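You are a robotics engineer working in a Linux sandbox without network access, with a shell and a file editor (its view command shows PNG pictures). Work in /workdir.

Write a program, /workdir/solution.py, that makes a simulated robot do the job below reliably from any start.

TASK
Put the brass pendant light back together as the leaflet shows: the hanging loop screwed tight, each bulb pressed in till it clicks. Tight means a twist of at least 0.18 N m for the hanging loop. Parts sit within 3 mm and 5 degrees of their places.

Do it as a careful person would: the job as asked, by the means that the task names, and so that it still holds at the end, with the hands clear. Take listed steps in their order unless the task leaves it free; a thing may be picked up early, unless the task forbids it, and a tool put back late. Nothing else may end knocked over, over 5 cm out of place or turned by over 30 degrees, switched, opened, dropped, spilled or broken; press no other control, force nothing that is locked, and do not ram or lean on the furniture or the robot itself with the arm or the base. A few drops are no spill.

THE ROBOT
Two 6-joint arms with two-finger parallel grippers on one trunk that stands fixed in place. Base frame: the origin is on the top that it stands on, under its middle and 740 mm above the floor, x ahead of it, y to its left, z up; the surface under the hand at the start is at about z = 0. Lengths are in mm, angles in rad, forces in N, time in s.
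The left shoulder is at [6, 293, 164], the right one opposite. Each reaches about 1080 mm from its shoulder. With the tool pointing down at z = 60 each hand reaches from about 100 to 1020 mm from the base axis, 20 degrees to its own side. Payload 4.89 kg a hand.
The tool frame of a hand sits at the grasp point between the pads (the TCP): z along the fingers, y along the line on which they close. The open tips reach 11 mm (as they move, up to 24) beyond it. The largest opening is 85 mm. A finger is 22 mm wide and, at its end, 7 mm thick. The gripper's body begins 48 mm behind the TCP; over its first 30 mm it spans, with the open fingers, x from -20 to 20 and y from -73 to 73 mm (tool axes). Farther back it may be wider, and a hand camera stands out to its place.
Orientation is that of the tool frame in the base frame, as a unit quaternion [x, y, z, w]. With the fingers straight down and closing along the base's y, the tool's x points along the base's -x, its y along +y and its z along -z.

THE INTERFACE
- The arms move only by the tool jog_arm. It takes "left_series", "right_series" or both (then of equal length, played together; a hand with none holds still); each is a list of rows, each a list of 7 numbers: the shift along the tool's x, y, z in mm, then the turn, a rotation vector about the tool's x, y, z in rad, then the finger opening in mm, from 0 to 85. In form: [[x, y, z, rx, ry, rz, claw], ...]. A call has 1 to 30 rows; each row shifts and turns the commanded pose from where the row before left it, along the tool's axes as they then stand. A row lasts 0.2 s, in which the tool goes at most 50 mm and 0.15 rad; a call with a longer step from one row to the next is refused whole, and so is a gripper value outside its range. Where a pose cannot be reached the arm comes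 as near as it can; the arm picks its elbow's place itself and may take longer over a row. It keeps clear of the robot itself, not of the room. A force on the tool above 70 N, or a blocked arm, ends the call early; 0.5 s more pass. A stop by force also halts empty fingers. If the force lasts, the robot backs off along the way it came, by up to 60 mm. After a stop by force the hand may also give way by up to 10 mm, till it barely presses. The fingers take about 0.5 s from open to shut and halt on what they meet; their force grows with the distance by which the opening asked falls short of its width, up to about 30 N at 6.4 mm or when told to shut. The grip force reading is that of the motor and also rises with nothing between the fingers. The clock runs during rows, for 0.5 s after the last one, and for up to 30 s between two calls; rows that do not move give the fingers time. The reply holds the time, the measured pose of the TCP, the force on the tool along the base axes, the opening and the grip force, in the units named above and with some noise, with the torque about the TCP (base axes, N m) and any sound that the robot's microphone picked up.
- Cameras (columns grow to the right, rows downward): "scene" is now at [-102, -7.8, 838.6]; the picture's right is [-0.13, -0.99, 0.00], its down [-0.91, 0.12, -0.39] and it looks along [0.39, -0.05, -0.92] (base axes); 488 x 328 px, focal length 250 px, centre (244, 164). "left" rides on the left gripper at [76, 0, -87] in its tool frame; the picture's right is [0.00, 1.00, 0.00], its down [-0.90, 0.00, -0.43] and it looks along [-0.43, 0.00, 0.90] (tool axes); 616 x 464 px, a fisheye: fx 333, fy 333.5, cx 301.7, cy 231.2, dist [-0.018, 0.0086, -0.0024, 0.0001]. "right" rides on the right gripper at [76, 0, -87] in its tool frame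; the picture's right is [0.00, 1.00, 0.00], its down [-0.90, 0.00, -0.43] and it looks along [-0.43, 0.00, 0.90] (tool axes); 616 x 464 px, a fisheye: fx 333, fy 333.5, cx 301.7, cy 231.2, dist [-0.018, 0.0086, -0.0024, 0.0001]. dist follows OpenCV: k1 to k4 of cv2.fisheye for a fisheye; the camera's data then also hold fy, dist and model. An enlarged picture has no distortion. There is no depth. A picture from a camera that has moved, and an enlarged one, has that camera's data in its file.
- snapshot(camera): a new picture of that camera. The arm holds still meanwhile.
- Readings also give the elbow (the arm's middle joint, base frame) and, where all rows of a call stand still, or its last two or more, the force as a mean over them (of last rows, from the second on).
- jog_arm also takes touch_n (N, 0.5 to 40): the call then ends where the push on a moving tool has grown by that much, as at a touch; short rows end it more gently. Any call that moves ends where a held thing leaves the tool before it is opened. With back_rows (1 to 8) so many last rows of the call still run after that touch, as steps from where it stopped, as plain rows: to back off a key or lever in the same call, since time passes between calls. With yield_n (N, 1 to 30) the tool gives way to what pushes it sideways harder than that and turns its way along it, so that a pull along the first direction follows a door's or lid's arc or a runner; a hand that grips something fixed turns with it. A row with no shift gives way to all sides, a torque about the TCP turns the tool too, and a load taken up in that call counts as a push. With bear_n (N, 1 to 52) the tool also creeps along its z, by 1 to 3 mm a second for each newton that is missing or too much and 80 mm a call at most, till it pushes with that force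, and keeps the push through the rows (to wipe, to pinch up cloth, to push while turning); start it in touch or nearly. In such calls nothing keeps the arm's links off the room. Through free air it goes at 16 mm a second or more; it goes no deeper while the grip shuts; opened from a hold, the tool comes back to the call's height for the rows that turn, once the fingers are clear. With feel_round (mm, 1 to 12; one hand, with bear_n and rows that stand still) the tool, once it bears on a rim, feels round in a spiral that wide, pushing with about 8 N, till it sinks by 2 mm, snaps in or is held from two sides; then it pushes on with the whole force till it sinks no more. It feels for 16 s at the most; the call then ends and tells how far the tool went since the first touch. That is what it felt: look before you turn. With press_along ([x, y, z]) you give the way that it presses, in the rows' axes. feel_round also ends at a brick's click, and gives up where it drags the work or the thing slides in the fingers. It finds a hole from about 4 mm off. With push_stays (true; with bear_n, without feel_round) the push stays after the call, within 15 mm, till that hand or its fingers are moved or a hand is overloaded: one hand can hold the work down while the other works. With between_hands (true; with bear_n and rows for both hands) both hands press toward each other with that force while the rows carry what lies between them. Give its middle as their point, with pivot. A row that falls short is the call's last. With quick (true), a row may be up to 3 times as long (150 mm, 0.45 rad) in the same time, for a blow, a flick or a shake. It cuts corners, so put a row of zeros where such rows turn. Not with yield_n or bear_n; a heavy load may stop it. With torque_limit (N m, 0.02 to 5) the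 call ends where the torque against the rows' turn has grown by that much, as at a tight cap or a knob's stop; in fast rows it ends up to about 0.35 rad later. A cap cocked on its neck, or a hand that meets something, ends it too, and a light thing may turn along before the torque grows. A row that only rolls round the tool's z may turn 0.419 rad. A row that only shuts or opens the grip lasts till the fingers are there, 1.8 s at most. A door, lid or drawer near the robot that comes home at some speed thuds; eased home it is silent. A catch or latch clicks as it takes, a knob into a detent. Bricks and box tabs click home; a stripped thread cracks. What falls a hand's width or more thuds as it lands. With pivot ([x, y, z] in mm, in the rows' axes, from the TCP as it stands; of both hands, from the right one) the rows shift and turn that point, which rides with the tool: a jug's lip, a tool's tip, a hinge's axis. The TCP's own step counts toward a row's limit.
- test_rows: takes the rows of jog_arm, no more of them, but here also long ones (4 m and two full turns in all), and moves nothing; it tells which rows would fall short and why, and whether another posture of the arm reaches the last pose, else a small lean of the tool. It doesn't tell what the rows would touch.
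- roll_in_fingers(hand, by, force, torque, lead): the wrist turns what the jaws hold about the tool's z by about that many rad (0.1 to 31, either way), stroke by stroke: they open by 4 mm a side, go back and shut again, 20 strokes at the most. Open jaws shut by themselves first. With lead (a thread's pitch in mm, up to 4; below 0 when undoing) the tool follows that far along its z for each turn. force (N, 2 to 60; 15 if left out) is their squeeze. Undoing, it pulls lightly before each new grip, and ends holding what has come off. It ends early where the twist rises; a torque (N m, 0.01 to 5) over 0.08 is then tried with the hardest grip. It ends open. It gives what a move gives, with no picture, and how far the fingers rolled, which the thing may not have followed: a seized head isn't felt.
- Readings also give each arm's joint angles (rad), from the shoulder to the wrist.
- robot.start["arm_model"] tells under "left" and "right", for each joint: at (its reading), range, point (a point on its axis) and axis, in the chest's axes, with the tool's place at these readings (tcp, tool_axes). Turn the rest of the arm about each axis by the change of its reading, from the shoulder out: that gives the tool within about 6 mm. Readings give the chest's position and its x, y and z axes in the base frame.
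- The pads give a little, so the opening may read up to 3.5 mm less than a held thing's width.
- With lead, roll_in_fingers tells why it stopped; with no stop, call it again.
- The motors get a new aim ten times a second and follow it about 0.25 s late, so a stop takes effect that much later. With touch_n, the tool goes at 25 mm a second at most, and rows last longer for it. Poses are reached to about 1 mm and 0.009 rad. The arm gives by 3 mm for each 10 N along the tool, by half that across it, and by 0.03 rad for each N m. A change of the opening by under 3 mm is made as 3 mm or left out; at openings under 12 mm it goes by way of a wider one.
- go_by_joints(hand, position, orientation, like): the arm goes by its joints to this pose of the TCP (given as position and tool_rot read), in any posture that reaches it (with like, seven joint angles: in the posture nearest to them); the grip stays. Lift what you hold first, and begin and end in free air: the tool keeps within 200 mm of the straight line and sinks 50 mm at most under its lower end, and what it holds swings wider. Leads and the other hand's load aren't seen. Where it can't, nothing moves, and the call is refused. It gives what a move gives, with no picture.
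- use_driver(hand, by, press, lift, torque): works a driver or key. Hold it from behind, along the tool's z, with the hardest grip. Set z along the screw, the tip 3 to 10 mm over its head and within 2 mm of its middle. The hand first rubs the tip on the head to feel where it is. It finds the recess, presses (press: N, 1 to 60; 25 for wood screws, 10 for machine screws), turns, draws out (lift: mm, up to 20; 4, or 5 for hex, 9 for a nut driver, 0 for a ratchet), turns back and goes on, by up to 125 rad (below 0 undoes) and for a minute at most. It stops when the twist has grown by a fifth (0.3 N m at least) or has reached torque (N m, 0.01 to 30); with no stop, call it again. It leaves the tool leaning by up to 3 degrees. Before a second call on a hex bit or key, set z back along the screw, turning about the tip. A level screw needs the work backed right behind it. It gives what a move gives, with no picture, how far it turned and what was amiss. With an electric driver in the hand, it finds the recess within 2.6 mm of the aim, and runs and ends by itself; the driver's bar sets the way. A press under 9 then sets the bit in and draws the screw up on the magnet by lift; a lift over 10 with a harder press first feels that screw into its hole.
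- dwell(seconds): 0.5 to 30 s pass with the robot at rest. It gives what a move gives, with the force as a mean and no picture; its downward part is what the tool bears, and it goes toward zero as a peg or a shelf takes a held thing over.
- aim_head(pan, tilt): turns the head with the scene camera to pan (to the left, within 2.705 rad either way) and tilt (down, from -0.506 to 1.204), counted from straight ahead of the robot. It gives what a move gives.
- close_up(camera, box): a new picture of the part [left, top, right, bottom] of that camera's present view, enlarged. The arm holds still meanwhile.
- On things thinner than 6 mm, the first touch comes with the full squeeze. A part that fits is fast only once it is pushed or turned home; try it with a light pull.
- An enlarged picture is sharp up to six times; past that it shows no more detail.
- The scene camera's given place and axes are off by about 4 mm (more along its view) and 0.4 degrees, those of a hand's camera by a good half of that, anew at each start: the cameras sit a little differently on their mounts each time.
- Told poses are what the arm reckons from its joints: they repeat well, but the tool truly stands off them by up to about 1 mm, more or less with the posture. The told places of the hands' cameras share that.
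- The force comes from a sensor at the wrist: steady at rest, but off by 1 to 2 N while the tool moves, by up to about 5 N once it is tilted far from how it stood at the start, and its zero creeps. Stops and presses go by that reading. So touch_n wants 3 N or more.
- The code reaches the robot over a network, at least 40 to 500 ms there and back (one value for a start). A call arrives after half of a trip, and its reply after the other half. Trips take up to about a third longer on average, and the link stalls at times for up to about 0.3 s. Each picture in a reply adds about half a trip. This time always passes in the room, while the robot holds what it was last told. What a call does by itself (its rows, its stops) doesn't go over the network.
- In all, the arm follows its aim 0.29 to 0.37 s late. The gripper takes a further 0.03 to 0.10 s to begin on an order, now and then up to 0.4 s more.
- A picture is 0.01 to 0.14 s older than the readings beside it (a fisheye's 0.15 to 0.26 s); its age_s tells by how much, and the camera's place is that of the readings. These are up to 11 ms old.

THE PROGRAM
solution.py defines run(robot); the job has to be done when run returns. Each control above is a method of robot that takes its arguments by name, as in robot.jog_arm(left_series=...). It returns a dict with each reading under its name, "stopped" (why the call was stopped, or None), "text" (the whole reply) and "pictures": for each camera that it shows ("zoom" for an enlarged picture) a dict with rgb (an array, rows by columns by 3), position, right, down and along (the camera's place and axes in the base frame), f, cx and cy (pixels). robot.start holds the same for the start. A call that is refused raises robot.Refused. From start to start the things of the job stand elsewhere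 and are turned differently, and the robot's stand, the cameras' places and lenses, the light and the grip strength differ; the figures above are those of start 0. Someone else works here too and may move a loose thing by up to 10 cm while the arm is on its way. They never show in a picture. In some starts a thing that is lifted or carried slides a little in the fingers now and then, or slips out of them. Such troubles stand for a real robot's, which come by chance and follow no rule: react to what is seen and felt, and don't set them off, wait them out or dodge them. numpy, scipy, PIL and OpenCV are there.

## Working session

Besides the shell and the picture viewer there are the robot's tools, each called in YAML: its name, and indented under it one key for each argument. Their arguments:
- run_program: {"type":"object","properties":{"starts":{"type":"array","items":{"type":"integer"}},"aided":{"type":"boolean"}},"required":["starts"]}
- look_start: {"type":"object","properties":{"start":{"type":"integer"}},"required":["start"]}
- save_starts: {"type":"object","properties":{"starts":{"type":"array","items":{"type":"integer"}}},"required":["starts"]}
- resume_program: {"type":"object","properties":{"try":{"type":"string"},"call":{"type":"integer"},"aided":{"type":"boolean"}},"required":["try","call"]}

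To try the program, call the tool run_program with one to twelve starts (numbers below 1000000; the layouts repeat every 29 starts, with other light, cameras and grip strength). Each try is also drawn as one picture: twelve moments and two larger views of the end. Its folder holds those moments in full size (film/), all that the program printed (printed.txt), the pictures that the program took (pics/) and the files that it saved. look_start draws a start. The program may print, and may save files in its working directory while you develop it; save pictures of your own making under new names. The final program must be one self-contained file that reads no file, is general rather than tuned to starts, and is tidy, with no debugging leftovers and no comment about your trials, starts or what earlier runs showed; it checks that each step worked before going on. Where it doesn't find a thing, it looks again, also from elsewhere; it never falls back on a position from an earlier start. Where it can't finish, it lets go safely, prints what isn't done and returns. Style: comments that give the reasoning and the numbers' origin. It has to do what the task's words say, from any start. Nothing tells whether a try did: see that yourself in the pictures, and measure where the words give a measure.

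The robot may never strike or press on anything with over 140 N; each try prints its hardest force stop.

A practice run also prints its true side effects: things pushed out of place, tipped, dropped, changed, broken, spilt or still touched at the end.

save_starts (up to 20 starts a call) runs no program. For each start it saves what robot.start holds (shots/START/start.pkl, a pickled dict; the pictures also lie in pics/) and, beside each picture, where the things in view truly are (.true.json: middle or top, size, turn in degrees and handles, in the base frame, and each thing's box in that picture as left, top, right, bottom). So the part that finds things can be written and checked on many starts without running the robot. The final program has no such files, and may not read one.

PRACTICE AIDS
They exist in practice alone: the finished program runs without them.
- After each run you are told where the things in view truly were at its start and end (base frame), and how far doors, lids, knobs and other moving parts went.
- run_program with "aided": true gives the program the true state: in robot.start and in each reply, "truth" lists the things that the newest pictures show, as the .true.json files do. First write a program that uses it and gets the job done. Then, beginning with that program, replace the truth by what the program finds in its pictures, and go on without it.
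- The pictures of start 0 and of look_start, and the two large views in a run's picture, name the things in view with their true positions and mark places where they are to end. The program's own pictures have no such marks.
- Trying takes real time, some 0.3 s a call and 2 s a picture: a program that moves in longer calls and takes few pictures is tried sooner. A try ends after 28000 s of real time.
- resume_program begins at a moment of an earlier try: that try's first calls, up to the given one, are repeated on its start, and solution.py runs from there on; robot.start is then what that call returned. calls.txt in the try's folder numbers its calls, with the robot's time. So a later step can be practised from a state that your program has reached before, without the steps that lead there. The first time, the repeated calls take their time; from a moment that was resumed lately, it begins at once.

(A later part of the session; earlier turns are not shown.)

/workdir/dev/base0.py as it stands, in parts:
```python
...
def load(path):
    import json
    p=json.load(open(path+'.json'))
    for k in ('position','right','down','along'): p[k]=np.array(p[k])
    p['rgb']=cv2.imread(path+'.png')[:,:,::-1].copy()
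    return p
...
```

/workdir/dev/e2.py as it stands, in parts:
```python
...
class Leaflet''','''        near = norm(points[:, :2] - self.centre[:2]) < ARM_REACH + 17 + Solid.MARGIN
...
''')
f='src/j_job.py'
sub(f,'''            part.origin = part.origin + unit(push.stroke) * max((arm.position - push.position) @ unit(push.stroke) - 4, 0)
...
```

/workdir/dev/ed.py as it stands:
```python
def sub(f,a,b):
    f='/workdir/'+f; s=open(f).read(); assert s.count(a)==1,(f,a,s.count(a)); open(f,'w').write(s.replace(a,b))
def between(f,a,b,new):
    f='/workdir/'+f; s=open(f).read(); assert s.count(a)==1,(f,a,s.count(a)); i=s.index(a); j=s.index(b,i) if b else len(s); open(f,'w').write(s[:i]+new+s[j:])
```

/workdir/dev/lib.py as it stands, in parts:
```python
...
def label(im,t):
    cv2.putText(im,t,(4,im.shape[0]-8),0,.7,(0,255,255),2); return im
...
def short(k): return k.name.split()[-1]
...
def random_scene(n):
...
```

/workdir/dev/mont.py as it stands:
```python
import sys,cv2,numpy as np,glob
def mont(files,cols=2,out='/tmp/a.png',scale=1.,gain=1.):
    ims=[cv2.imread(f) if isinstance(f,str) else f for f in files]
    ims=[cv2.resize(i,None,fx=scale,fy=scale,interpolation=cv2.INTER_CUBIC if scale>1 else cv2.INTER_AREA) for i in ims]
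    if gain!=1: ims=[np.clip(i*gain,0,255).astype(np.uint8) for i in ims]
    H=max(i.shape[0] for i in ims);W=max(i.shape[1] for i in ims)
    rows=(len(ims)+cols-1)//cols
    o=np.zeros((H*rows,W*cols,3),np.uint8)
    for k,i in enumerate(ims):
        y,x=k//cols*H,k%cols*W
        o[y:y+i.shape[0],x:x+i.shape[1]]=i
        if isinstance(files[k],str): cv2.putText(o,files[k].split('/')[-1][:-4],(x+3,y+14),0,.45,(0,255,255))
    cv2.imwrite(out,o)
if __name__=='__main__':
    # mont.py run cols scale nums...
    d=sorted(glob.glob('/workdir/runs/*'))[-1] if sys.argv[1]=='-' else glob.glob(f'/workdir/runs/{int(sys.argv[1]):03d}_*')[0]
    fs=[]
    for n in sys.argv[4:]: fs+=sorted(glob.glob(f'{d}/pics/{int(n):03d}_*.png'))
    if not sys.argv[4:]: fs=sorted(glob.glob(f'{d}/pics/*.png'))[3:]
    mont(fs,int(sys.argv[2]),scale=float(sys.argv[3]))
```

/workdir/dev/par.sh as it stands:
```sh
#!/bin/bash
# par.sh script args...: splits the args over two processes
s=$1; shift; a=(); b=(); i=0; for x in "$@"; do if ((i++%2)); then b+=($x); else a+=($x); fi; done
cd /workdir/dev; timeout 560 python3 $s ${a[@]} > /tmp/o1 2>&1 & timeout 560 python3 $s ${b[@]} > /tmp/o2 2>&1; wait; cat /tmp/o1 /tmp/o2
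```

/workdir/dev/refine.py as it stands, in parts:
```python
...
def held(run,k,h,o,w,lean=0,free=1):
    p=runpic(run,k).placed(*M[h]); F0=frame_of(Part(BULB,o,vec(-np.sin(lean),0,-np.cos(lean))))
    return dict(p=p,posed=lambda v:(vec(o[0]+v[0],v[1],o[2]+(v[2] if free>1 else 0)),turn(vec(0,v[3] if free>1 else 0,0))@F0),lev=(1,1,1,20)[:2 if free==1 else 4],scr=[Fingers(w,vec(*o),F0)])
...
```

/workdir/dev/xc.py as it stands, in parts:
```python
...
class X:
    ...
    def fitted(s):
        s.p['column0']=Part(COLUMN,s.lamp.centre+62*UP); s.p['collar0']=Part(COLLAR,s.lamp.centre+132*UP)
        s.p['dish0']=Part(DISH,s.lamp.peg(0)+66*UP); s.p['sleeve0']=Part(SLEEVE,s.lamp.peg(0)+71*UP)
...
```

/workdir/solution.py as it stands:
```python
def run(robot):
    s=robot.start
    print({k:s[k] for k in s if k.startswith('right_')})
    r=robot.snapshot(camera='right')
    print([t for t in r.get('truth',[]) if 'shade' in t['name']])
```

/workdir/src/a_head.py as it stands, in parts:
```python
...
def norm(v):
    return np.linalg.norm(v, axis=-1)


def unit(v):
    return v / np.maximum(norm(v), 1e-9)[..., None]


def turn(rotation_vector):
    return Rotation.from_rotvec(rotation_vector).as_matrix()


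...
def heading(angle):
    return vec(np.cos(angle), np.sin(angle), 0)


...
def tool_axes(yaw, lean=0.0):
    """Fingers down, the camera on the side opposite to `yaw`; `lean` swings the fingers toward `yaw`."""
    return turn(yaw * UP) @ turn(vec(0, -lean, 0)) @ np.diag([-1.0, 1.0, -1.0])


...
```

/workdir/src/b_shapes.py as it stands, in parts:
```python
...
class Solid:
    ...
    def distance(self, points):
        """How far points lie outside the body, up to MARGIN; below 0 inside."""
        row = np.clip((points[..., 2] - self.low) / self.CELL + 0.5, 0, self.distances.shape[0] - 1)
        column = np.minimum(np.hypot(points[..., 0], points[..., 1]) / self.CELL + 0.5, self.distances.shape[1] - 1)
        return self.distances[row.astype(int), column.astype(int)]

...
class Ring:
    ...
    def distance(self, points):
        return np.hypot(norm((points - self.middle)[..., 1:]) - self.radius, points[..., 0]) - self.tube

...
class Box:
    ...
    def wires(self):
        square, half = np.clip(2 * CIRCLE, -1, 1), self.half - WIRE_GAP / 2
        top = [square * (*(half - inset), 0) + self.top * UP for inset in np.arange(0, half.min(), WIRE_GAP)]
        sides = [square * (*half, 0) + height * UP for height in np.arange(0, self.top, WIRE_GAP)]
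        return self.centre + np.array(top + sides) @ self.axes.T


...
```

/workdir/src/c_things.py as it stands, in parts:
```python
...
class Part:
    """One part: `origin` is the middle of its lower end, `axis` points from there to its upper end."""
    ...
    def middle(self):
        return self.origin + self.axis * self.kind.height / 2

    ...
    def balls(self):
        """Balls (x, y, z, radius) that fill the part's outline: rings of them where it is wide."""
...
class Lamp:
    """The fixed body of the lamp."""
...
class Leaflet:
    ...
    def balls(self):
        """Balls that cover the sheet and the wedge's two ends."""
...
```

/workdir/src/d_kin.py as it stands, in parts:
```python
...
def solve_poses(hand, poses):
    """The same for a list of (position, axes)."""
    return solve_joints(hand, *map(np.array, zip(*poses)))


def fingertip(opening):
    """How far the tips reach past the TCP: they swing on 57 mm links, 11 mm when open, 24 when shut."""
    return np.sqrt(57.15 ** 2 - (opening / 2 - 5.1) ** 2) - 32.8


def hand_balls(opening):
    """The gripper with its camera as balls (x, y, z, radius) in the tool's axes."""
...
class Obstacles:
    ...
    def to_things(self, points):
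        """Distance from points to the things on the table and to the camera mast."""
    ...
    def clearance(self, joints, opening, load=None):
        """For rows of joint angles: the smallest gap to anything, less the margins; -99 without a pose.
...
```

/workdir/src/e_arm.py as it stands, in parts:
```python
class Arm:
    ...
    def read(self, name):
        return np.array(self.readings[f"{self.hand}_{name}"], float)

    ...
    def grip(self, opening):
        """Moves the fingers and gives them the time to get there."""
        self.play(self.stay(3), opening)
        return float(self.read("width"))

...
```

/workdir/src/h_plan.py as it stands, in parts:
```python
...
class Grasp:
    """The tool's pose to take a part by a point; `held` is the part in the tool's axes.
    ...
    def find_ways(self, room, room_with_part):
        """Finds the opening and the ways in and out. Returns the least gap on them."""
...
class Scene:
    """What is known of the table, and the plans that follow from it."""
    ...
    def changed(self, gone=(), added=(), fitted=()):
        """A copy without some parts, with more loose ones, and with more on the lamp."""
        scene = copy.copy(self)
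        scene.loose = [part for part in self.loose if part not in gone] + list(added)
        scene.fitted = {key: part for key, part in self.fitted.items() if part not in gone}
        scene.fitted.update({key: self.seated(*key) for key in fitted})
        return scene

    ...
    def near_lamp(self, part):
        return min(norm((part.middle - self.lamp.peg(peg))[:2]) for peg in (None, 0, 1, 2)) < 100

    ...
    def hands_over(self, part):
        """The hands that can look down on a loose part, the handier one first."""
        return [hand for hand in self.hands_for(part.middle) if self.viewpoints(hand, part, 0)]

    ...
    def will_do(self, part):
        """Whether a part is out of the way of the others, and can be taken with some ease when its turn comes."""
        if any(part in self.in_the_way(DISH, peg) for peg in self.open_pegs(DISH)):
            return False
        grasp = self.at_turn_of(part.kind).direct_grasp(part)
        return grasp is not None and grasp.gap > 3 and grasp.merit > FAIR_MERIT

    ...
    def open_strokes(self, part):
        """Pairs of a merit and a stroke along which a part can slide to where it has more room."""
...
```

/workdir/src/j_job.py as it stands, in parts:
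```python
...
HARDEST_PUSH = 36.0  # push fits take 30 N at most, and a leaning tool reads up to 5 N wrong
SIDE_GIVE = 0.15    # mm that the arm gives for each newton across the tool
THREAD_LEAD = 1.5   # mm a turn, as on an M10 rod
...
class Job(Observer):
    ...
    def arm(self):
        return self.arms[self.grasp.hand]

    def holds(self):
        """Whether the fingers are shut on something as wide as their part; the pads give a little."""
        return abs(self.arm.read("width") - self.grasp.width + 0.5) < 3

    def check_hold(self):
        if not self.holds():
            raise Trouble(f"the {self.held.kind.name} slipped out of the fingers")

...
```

```bash
cd /workdir/dev; python3 - <<'E'
from ed import *
f='src/j_job.py'
between(f,'''    def holds(self):''','''    def check_hold''','''    def width_fits(self):
        """Whether the fingers are shut on something as wide as their part; the pads give a little."""
        return abs(self.arm.read("width") - self.grasp.width + 0.5) < 3

    def holds(self):
        """Whether the part is still in the fingers, if only by a narrower stretch that has slid between them."""
        if self.width_fits():
            return True
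        width = self.arm.grip(0)
        if width < EMPTY_WIDTH:
            return False
        # It has sunk till what is left between the pads is as wide as they stand apart.
        down, points = unit(-UP @ self.arm.axes * (1, 0, 1)), self.held.wires().reshape(-1, 3)
        for slide in range(60):
            x, y, z = (points + slide * down).T
            if abs(y[(abs(x) < PAD_HALF) & (z < fingertip(width))]).max(initial=0) < width / 2 - 0.5:
                break
        self.held.origin, self.grasp.width = self.held.origin + slide * down, width
        return True

''')
sub(f,'''            if not self.holds():
                arm.grip(grasp.opening)''','''            if not self.width_fits():
                arm.grip(grasp.opening)''')
sub(f,'''SIDE_GIVE = ''','''EMPTY_WIDTH = 2.5   # empty fingers shut to 0; the thinnest hold, on a dish's wall, reads over 3 mm
SIDE_GIVE = ''')
E
grep -h "gripped w" ../runs/0[23]*/log.txt | awk '$5<10' | head; grep -h -o "stopped in row [0-9]* ([a-z]* hand): the he.*" ../runs/031_start63/log.txt | head -2
cat >> lib.py <<'E'
def state_scene(run,call):
    d=pickle.load(open(f'/workdir/runs/{run}/states.pkl','rb'))[call]; K={k.name:k for k in LEAFLET_ORDER}
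    def P(t): p=Part(K[t[0]],t[1],t[2]); p.ready=t[3]; return p
    sc=Scene(np.array(d['table']),Lamp(*d['lamp']),d['leaflet'] and Leaflet(np.array(d['leaflet'][0]),d['leaflet'][1]),d['rack'] and Box(np.array(d['rack'][0]),d['rack'][1],RACK_HALF,RACK_TOP))
    sc.loose=[P(t) for t in d['loose']]; sc.fitted={(K[t[0]],g):P(t) for g,t in d['fitted']}; return sc
def topview(sc,mark=(),half=260,k=1.0):
    im=np.full((int(2*half*k),int(2*half*k),3),255,np.uint8); c=sc.lamp.centre
    def px(p): return np.stack([half-(p[...,1]-c[1]),half-(p[...,0]-c[0])],-1)*k
    def dr(w,col): cv2.polylines(im,list(np.round(16*px(w)).astype(np.int32)),True,col,1,cv2.LINE_8,4)
    dr(sc.lamp.plate.wires(),(150,200,230)); dr(sc.lamp.wires()[len(HUB.wires)+len(sc.lamp.plate.wires()):],(0,120,170)); dr(c+HUB.wires,(0,120,170))
    if sc.rack: dr(sc.rack.wires(),(60,90,140))
    for b in sc.leaflet.balls(): cv2.circle(im,px(b[:3]).astype(int).tolist(),2,(180,180,180))
    for f in ROBOT_FEET: dr(f.origin+f.bodies[0].wires,(90,90,90))
    for p in sc.loose+list(sc.fitted.values()): dr(p.wires(),(0,0,255) if p in mark else (0,150,0) if p.kind is not SHADE else (200,100,0))
    return im
E
cat > q6.py <<'E'
from lib import *
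S=[('138',state_scene('033_start138',48))]+[(str(n),random_scene(n)) for n in (1026,1043,1062,1069,1078)]
ims=[]
for n,sc in S:
    bad=[p for p in sc.loose if p.kind in(BULB,LOOP) and not sc.will_do(p)]
    print(n,sc.lamp.centre,[(short(p.kind),p.middle.round().tolist(),round(np.degrees(p.yaw)),sc.near_lamp(p),len(sc.hands_over(p))) for p in bad])
    ims.append(label(topview(sc,bad,330,.7),n))
cv2.imwrite('/tmp/m.png',np.vstack([np.hstack(ims[:3]),np.hstack(ims[3:])]))
E
python3 q6.py
```

```text
  59   98.1   gripped w 6.0 (5.5) gap 1.8
  59  110.3   gripped w 6.0 (5.5) gap 2.5
  59  111.5   gripped w 5.9 (5.5) gap 2.5
stopped in row 6 (left hand): the held thing left the tool; the commanded pose is now the  []
138 [300.59 -29.36   0.  ] [('bulb', [320.0, -94.0, 10.0], -3, np.True_, 2), ('loop', [115.0, -272.0, 9.0], 177, np.False_, 1)]
1026 [ 300. -130.    0.] [('bulb', [288.0, -197.0, 10.0], -163, np.True_, 2), ('bulb', [360.0, -294.0, 10.0], -121, np.False_, 2), ('loop', [217.0, -206.0, 9.0], 20, np.True_, 2)]
1043 [ 300. -130.    0.] [('bulb', [278.0, -201.0, 10.0], -153, np.True_, 2), ('loop', [121.0, -294.0, 9.0], -60, np.False_, 1)]
1062 [300.  70.   0.] [('loop', [375.0, 96.0, 9.0], 163, np.True_, 2)]
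1069 [300. -30.   0.] [('bulb', [406.0, -65.0, 10.0], 107, np.True_, 2), ('bulb', [224.0, -167.0, 10.0], 10, np.True_, 2), ('bulb', [256.0, -103.0, 10.0], -17, np.True_, 2)]
1078 [300. -30.   0.] [('bulb', [238.0, 15.0, 10.0], 88, np.True_, 2), ('bulb', [276.0, -118.0, 10.0], 157, np.True_, 2)]
```

View /tmp/m.png

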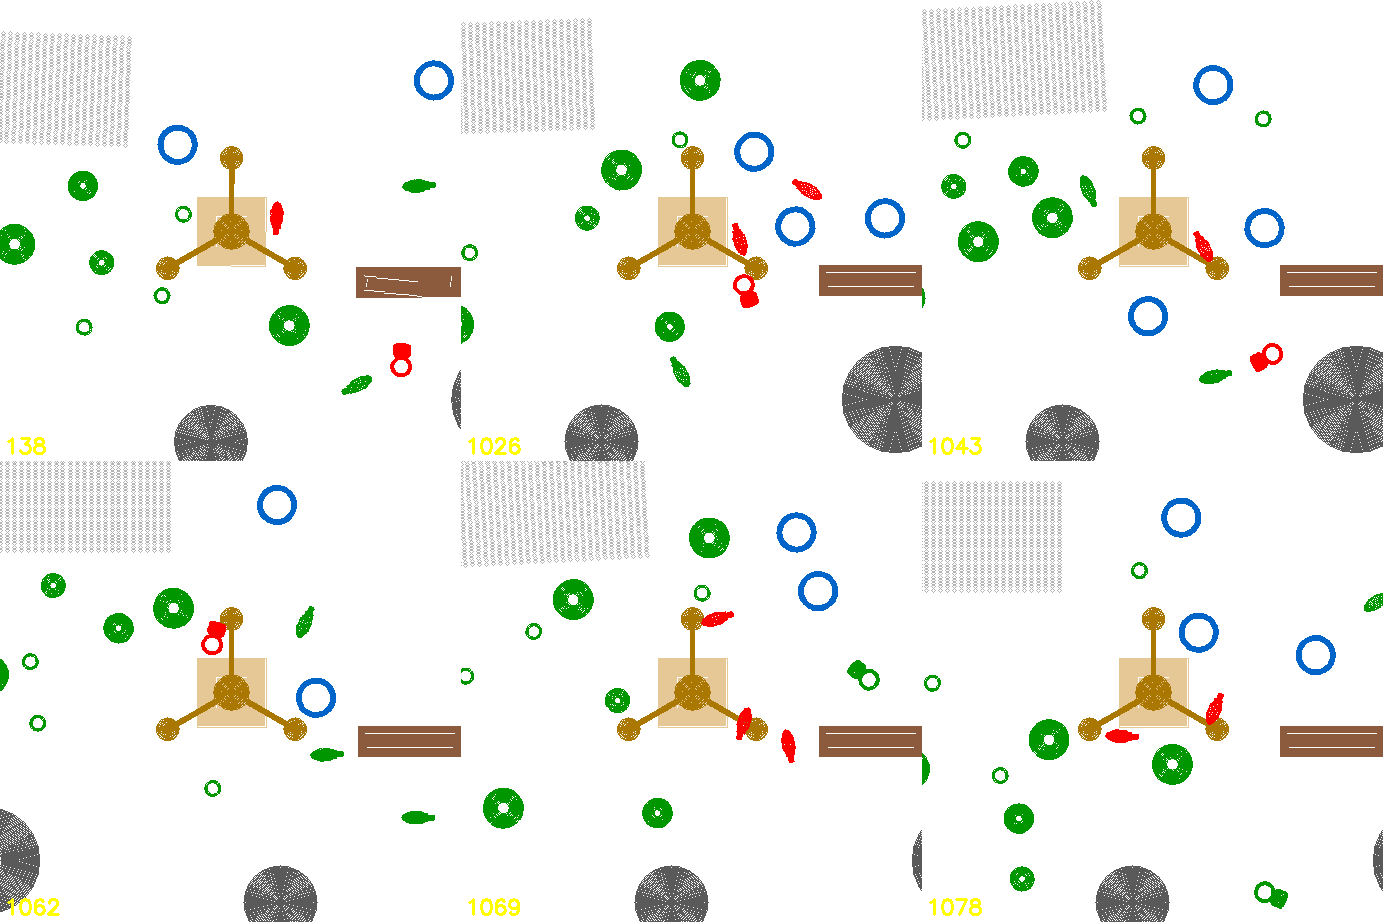

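```bash
cd /workdir/dev; cat > q7.py <<'E'
from lib import *
S={'138':lambda:(state_scene('033_start138',48),(320,-94)),'1026':lambda:(random_scene(1026),(288,-197)),'1043':lambda:(random_scene(1043),(278,-201)),'1062':lambda:(random_scene(1062),(375,96)),'1069':lambda:(random_scene(1069),(256,-103)),'1078':lambda:(random_scene(1078),(276,-118))}
rng=np.random.default_rng(0)
for n in sys.argv[1:]:
    sc,at=S[n](); p=min(sc.loose,key=lambda p:norm(p.middle[:2]-at)); rest=sc.changed(gone=[p]); k=p.kind
    print('==',n,short(k),p.middle,round(np.degrees(p.yaw)),'strokes',[round(np.degrees(np.arctan2(s[1],s[0]))) for m,s in sc.open_strokes(p)])
    G=[]
    for _ in range(2500):
        tilt,roll,side=rng.uniform(-1.2,1.2),rng.uniform(-.6,.6),rng.integers(2)
        if k is BULB and rng.random()<.3:
            G.append((('ends',round(np.degrees(tilt)),round(np.degrees(roll/2))),Grasp(p,p.middle,k.height,7,turn(roll/2*heading(p.yaw+np.pi/2))@tool_axes(p.yaw+np.pi/2+side*np.pi,tilt))))
        else:
            grip=rng.uniform(12,42) if k is BULB else rng.choice([8,37]); w=19.1 if k is BULB else 25.9 if grip==8 else 31.5
            G.append(((round(grip),round(np.degrees(tilt)*(1-2*side)),round(np.degrees(roll))),Grasp(p,p.origin+grip*p.axis,w,k.inset,turn(roll*p.axis)@tool_axes(p.yaw+side*np.pi,tilt))))
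    for hand in SIDE:
        room=rest.room(hand); res=[]
        for w in {g.width for _,g in G}:
            GG=[x for x in G if x[1].width==w]
            gaps=room.clearance(solve_poses(hand,[(g.position,g.axes) for _,g in GG]),w+6)
            res+=[(round(float(gaps[i]),1),GG[i][0],round(float(copy.copy(GG[i][1]).find_ways(room,sc.room(hand))),1)) for i in np.argsort(-gaps)[:3] if gaps[i]>0]
        print(' grasp',hand,sorted(res,key=lambda r:-r[0])[:4])
    # pushes
    balls=p.balls(); things=rest.room('left'); dirs=[]
    for u in CIRCLE:
        gaps=[(things.to_things(balls[:,:3]+s)-balls[:,3]).min() for s in np.linspace(0*UP,40*u,10)]
        if min(gaps)>min(gaps[0]-1.5,3): dirs.append(u)
    print(' free dirs',[round(np.degrees(np.arctan2(u[1],u[0]))) for u in dirs])
    for opening in (0,85):
        hb=hand_balls(opening); P=[]
        for _ in range(1200):
            u=dirs[rng.integers(len(dirs))]; yaw,tilt,roll=rng.uniform(-np.pi,np.pi),rng.uniform(-1.15,1.15),rng.uniform(-.8,.8)
            ax=tool_axes(yaw,tilt)@turn(vec(roll,0,0)); pts=hb[:,:3]@ax.T; low=(pts[:,2]-hb[:,3]).argmin()
            if hb[low,2]<0: continue
            tipsel=(hb[:,2]>-15); side=np.sign(hb[low,1]); tip=ax@vec(0,side*(opening/2+3)*(opening>0),fingertip(opening)-3)
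            aim=p.origin+p.axis*rng.uniform(8,k.height-8)-tip; aim[2]=rng.uniform(1.5,9)-(pts[low,2]-hb[low,3])
            places=aim-np.outer(np.arange(70,-1,-2),u)
            gaps=(p.distance((places[:,None]+pts[tipsel]).reshape(-1,3)).reshape(len(places),-1)-hb[tipsel,3]).min(1)
            if gaps.min()>-4 or gaps[0]<4: continue
            P.append((places[max(np.argmax(gaps<3)-1,0)],ax,u,tilt,roll))
        for hand in SIDE:
            room=rest.room(hand)
            g=np.min([room.clearance(solve_poses(hand,[(a+s*u,ax) for a,ax,u,_,_ in P]),opening) for s in (0,15,30)],0)
            print(' push',opening,hand,int((g>1.5).sum()),'of',len(P),[(round(float(g[i]),1),round(np.degrees(np.arctan2(P[i][2][1],P[i][2][0]))),round(np.degrees(P[i][3])),round(np.degrees(P[i][4])),round(float(Way(sc.room(hand),P[i][0],P[i][1],opening).gap),1)) for i in np.argsort(-g)[:3] if g[i]>0])
E
./par.sh q7.py 138 1026 1043 1062 1069 1078 | cut -c1-220
```

```text
== 138 bulb [320.   -93.8    9.55] -3 strokes [-135, -120, -105, -90, -75, -60, -45, -30, -15]
 grasp left [(7.9, ('ends', -8, 13), 5.0), (7.7, ('ends', 10, 14), -1.0), (7.7, ('ends', -8, 13), 5.0)]
 grasp right [(7.9, ('ends', -8, 13), 5.0), (7.7, ('ends', 10, 14), -1.0), (7.7, ('ends', -8, 13), 5.0)]
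 free dirs [0, 180, -165, -150, -135, -120, -105, -90, -75, -60, -45, -30, -15]
 push 0 left 21 of 998 [(8.5, 180, 17, 41, 4.3), (5.8, 180, 14, 16, 4.9), (5.2, -165, 25, -40, 4.5)]
 push 0 right 21 of 998 [(8.5, 180, 17, 41, 4.3), (5.8, 180, 14, 16, 4.9), (5.0, 0, -64, -23, 3.2)]
 push 85 left 20 of 1024 [(11.1, 180, -51, -40, 3.7), (10.8, 180, -55, -39, 4.3), (8.9, 0, -57, -5, 2.9)]
 push 85 right 21 of 1024 [(11.1, 180, -51, -40, 3.7), (10.8, 180, -55, -39, 4.3), (8.9, 0, -57, -5, 2.9)]
== 1043 bulb [ 278.02 -201.14    9.55] -153 strokes [0, -90, -45, -30, -15]
 grasp left []
 grasp right []
 free dirs [0, -120, -105, -90, -75, -60, -45, -30, -15]
 push 0 left 0 of 1007 []
 push 0 right 0 of 1007 []
 push 85 left 0 of 1032 []
 push 85 right 0 of 1032 []
== 1069 bulb [ 255.73 -102.89    9.55] -17 strokes [0, 150, 165, 180, -60, -45, -30, -15]
 grasp left [(6.2, ('ends', -22, -12), -6.8), (6.1, ('ends', -17, -10), -6.8), (5.3, ('ends', -17, -12), -6.8), (1.6, (42, -43, -12), 1.3)]
 grasp right [(6.2, ('ends', -22, -12), -6.8), (6.1, ('ends', -17, -10), -6.8), (5.3, ('ends', -17, -12), -6.8), (1.6, (42, -43, -12), 1.3)]
 free dirs [0, 15, 150, 165, 180, -165, -150, -135, -120, -105, -90, -75, -60, -45, -30, -15]
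 push 0 left 0 of 1004 []
 push 0 right 0 of 1004 []
 push 85 left 1 of 1010 [(2.6, -15, -30, -45, 4.7)]
 push 85 right 1 of 1010 [(2.6, -15, -30, -45, 4.7), (1.5, -105, -41, -33, 1.5)]
== 1026 bulb [ 288.37 -197.05    9.55] -163 strokes [-30, -15]
 grasp left []
 grasp right []
 free dirs [0, -120, -105, -90, -75, -60, -45, -30, -15]
 push 0 left 0 of 999 []
 push 0 right 0 of 999 []
 push 85 left 0 of 1025 []
 push 85 right 0 of 1025 []
== 1062 loop [375.34  95.58   9.25] 163 strokes []
 grasp left []
 grasp right []
 free dirs [0, 15, -30, -15]
 push 0 left 0 of 757 []
 push 0 right 0 of 757 []
 push 85 left 0 of 692 []
 push 85 right 0 of 692 []
== 1078 bulb [ 276.19 -117.7     9.55] 157 strokes [0, 15, -105, -90, -75, -60, -45, -30, -15]
 grasp left [(13.2, (12, 19, -18), 5.0), (12.6, (13, 24, -20), 3.5), (12.6, (12, 26, -22), 2.8)]
 grasp right [(13.2, (12, 19, -18), 5.0), (12.6, (13, 24, -20), 3.5), (12.6, (12, 26, -22), 2.8)]
 free dirs [0, 15, 30, -135, -120, -105, -90, -75, -60, -45, -30, -15]
 push 0 left 3 of 998 [(6.2, -120, -27, -29, 3.6), (4.7, -105, -23, -27, 3.2), (2.0, -105, -13, -34, 1.6)]
 push 0 right 2 of 998 [(4.7, -105, -23, -27, 3.2), (2.0, -105, -13, -34, 1.6), (0.8, -135, -28, -14, 0.8)]
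 push 85 left 4 of 1018 [(8.5, 30, -26, 33, 3.4), (6.2, 30, -33, 22, 4.9), (3.6, 15, -19, -45, 2.8)]
 push 85 right 2 of 1018 [(8.5, 30, -26, 33, 3.4), (6.2, 30, -33, 22, 4.9), (0.9, 15, 41, -19, 0.9)]
```

```bash
cd /workdir; ls; ls src dev; wc -l src/*; cat dev/mk.sh dev/st.sh dev/par.sh
```

```text
__pycache__
dev
lamps.json
layouts.json
pics
runs
shots
solution.py
src
start0
dev:
base0.py
c1.py
c2.py
c3.py
c4.py
c5.py
c6.py
c7.py
c8.py
e1.py
e10.py
e2.py
e3.py
e4.py
e5.py
e7.py
e8.py
e9.py
ed.py
h1.py
h2.py
h3.py
h4.py
l1.py
lib.py
m.py
mk.sh
mont.py
p1.py
p2.py
p3.py
par.sh
q1.py
q2.py
q3.py
q4.py
q5.py
q6.py
q7.py
rect.py
refine.py
s1.py
s2.py
s3.py
s4.py
s5.py
sheet.py
slides.py
spy.py
st.py
st.sh
x1.py
x10.py
x2.py
x3.py
x4.py
x5.py
x6.py
x7.py
x8.py
x9.py
x_cock.py
xc.py

src:
a_head.py
b_shapes.py
c_things.py
d_kin.py
e_arm.py
f_camera.py
g_find.py
g_fit.py
h_plan.py
i_eyes.py
j_job.py
    70 src/a_head.py
   120 src/b_shapes.py
   219 src/c_things.py
   287 src/d_kin.py
   117 src/e_arm.py
   188 src/f_camera.py
   239 src/g_find.py
   104 src/g_fit.py
   506 src/h_plan.py
   259 src/i_eyes.py
   461 src/j_job.py
  2570 total
#!/bin/bash
# mk.sh [dev files]: src + dev files -> solution.py
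cd /workdir/dev; cat /workdir/src/[a-x]_*.py "$@" > /workdir/solution.py; python3 -m py_compile /workdir/solution.py; date
#!/bin/bash
# st.sh run call: builds solution.py to resume from that state
python3 -c "
import pickle
d=pickle.load(open('/workdir/runs/$1/states.pkl','rb'))[$2]
print('STATE=',repr(d).replace('np.True_','True').replace('np.False_','False')); print('STATE_CALL=$2')" > /workdir/dev/st.py; /workdir/dev/mk.sh st.py spy.py
#!/bin/bash
# par.sh script args...: splits the args over two processes
s=$1; shift; a=(); b=(); i=0; for x in "$@"; do if ((i++%2)); then b+=($x); else a+=($x); fi; done
cd /workdir/dev; timeout 560 python3 $s ${a[@]} > /tmp/o1 2>&1 & timeout 560 python3 $s ${b[@]} > /tmp/o2 2>&1; wait; cat /tmp/o1 /tmp/o2
```

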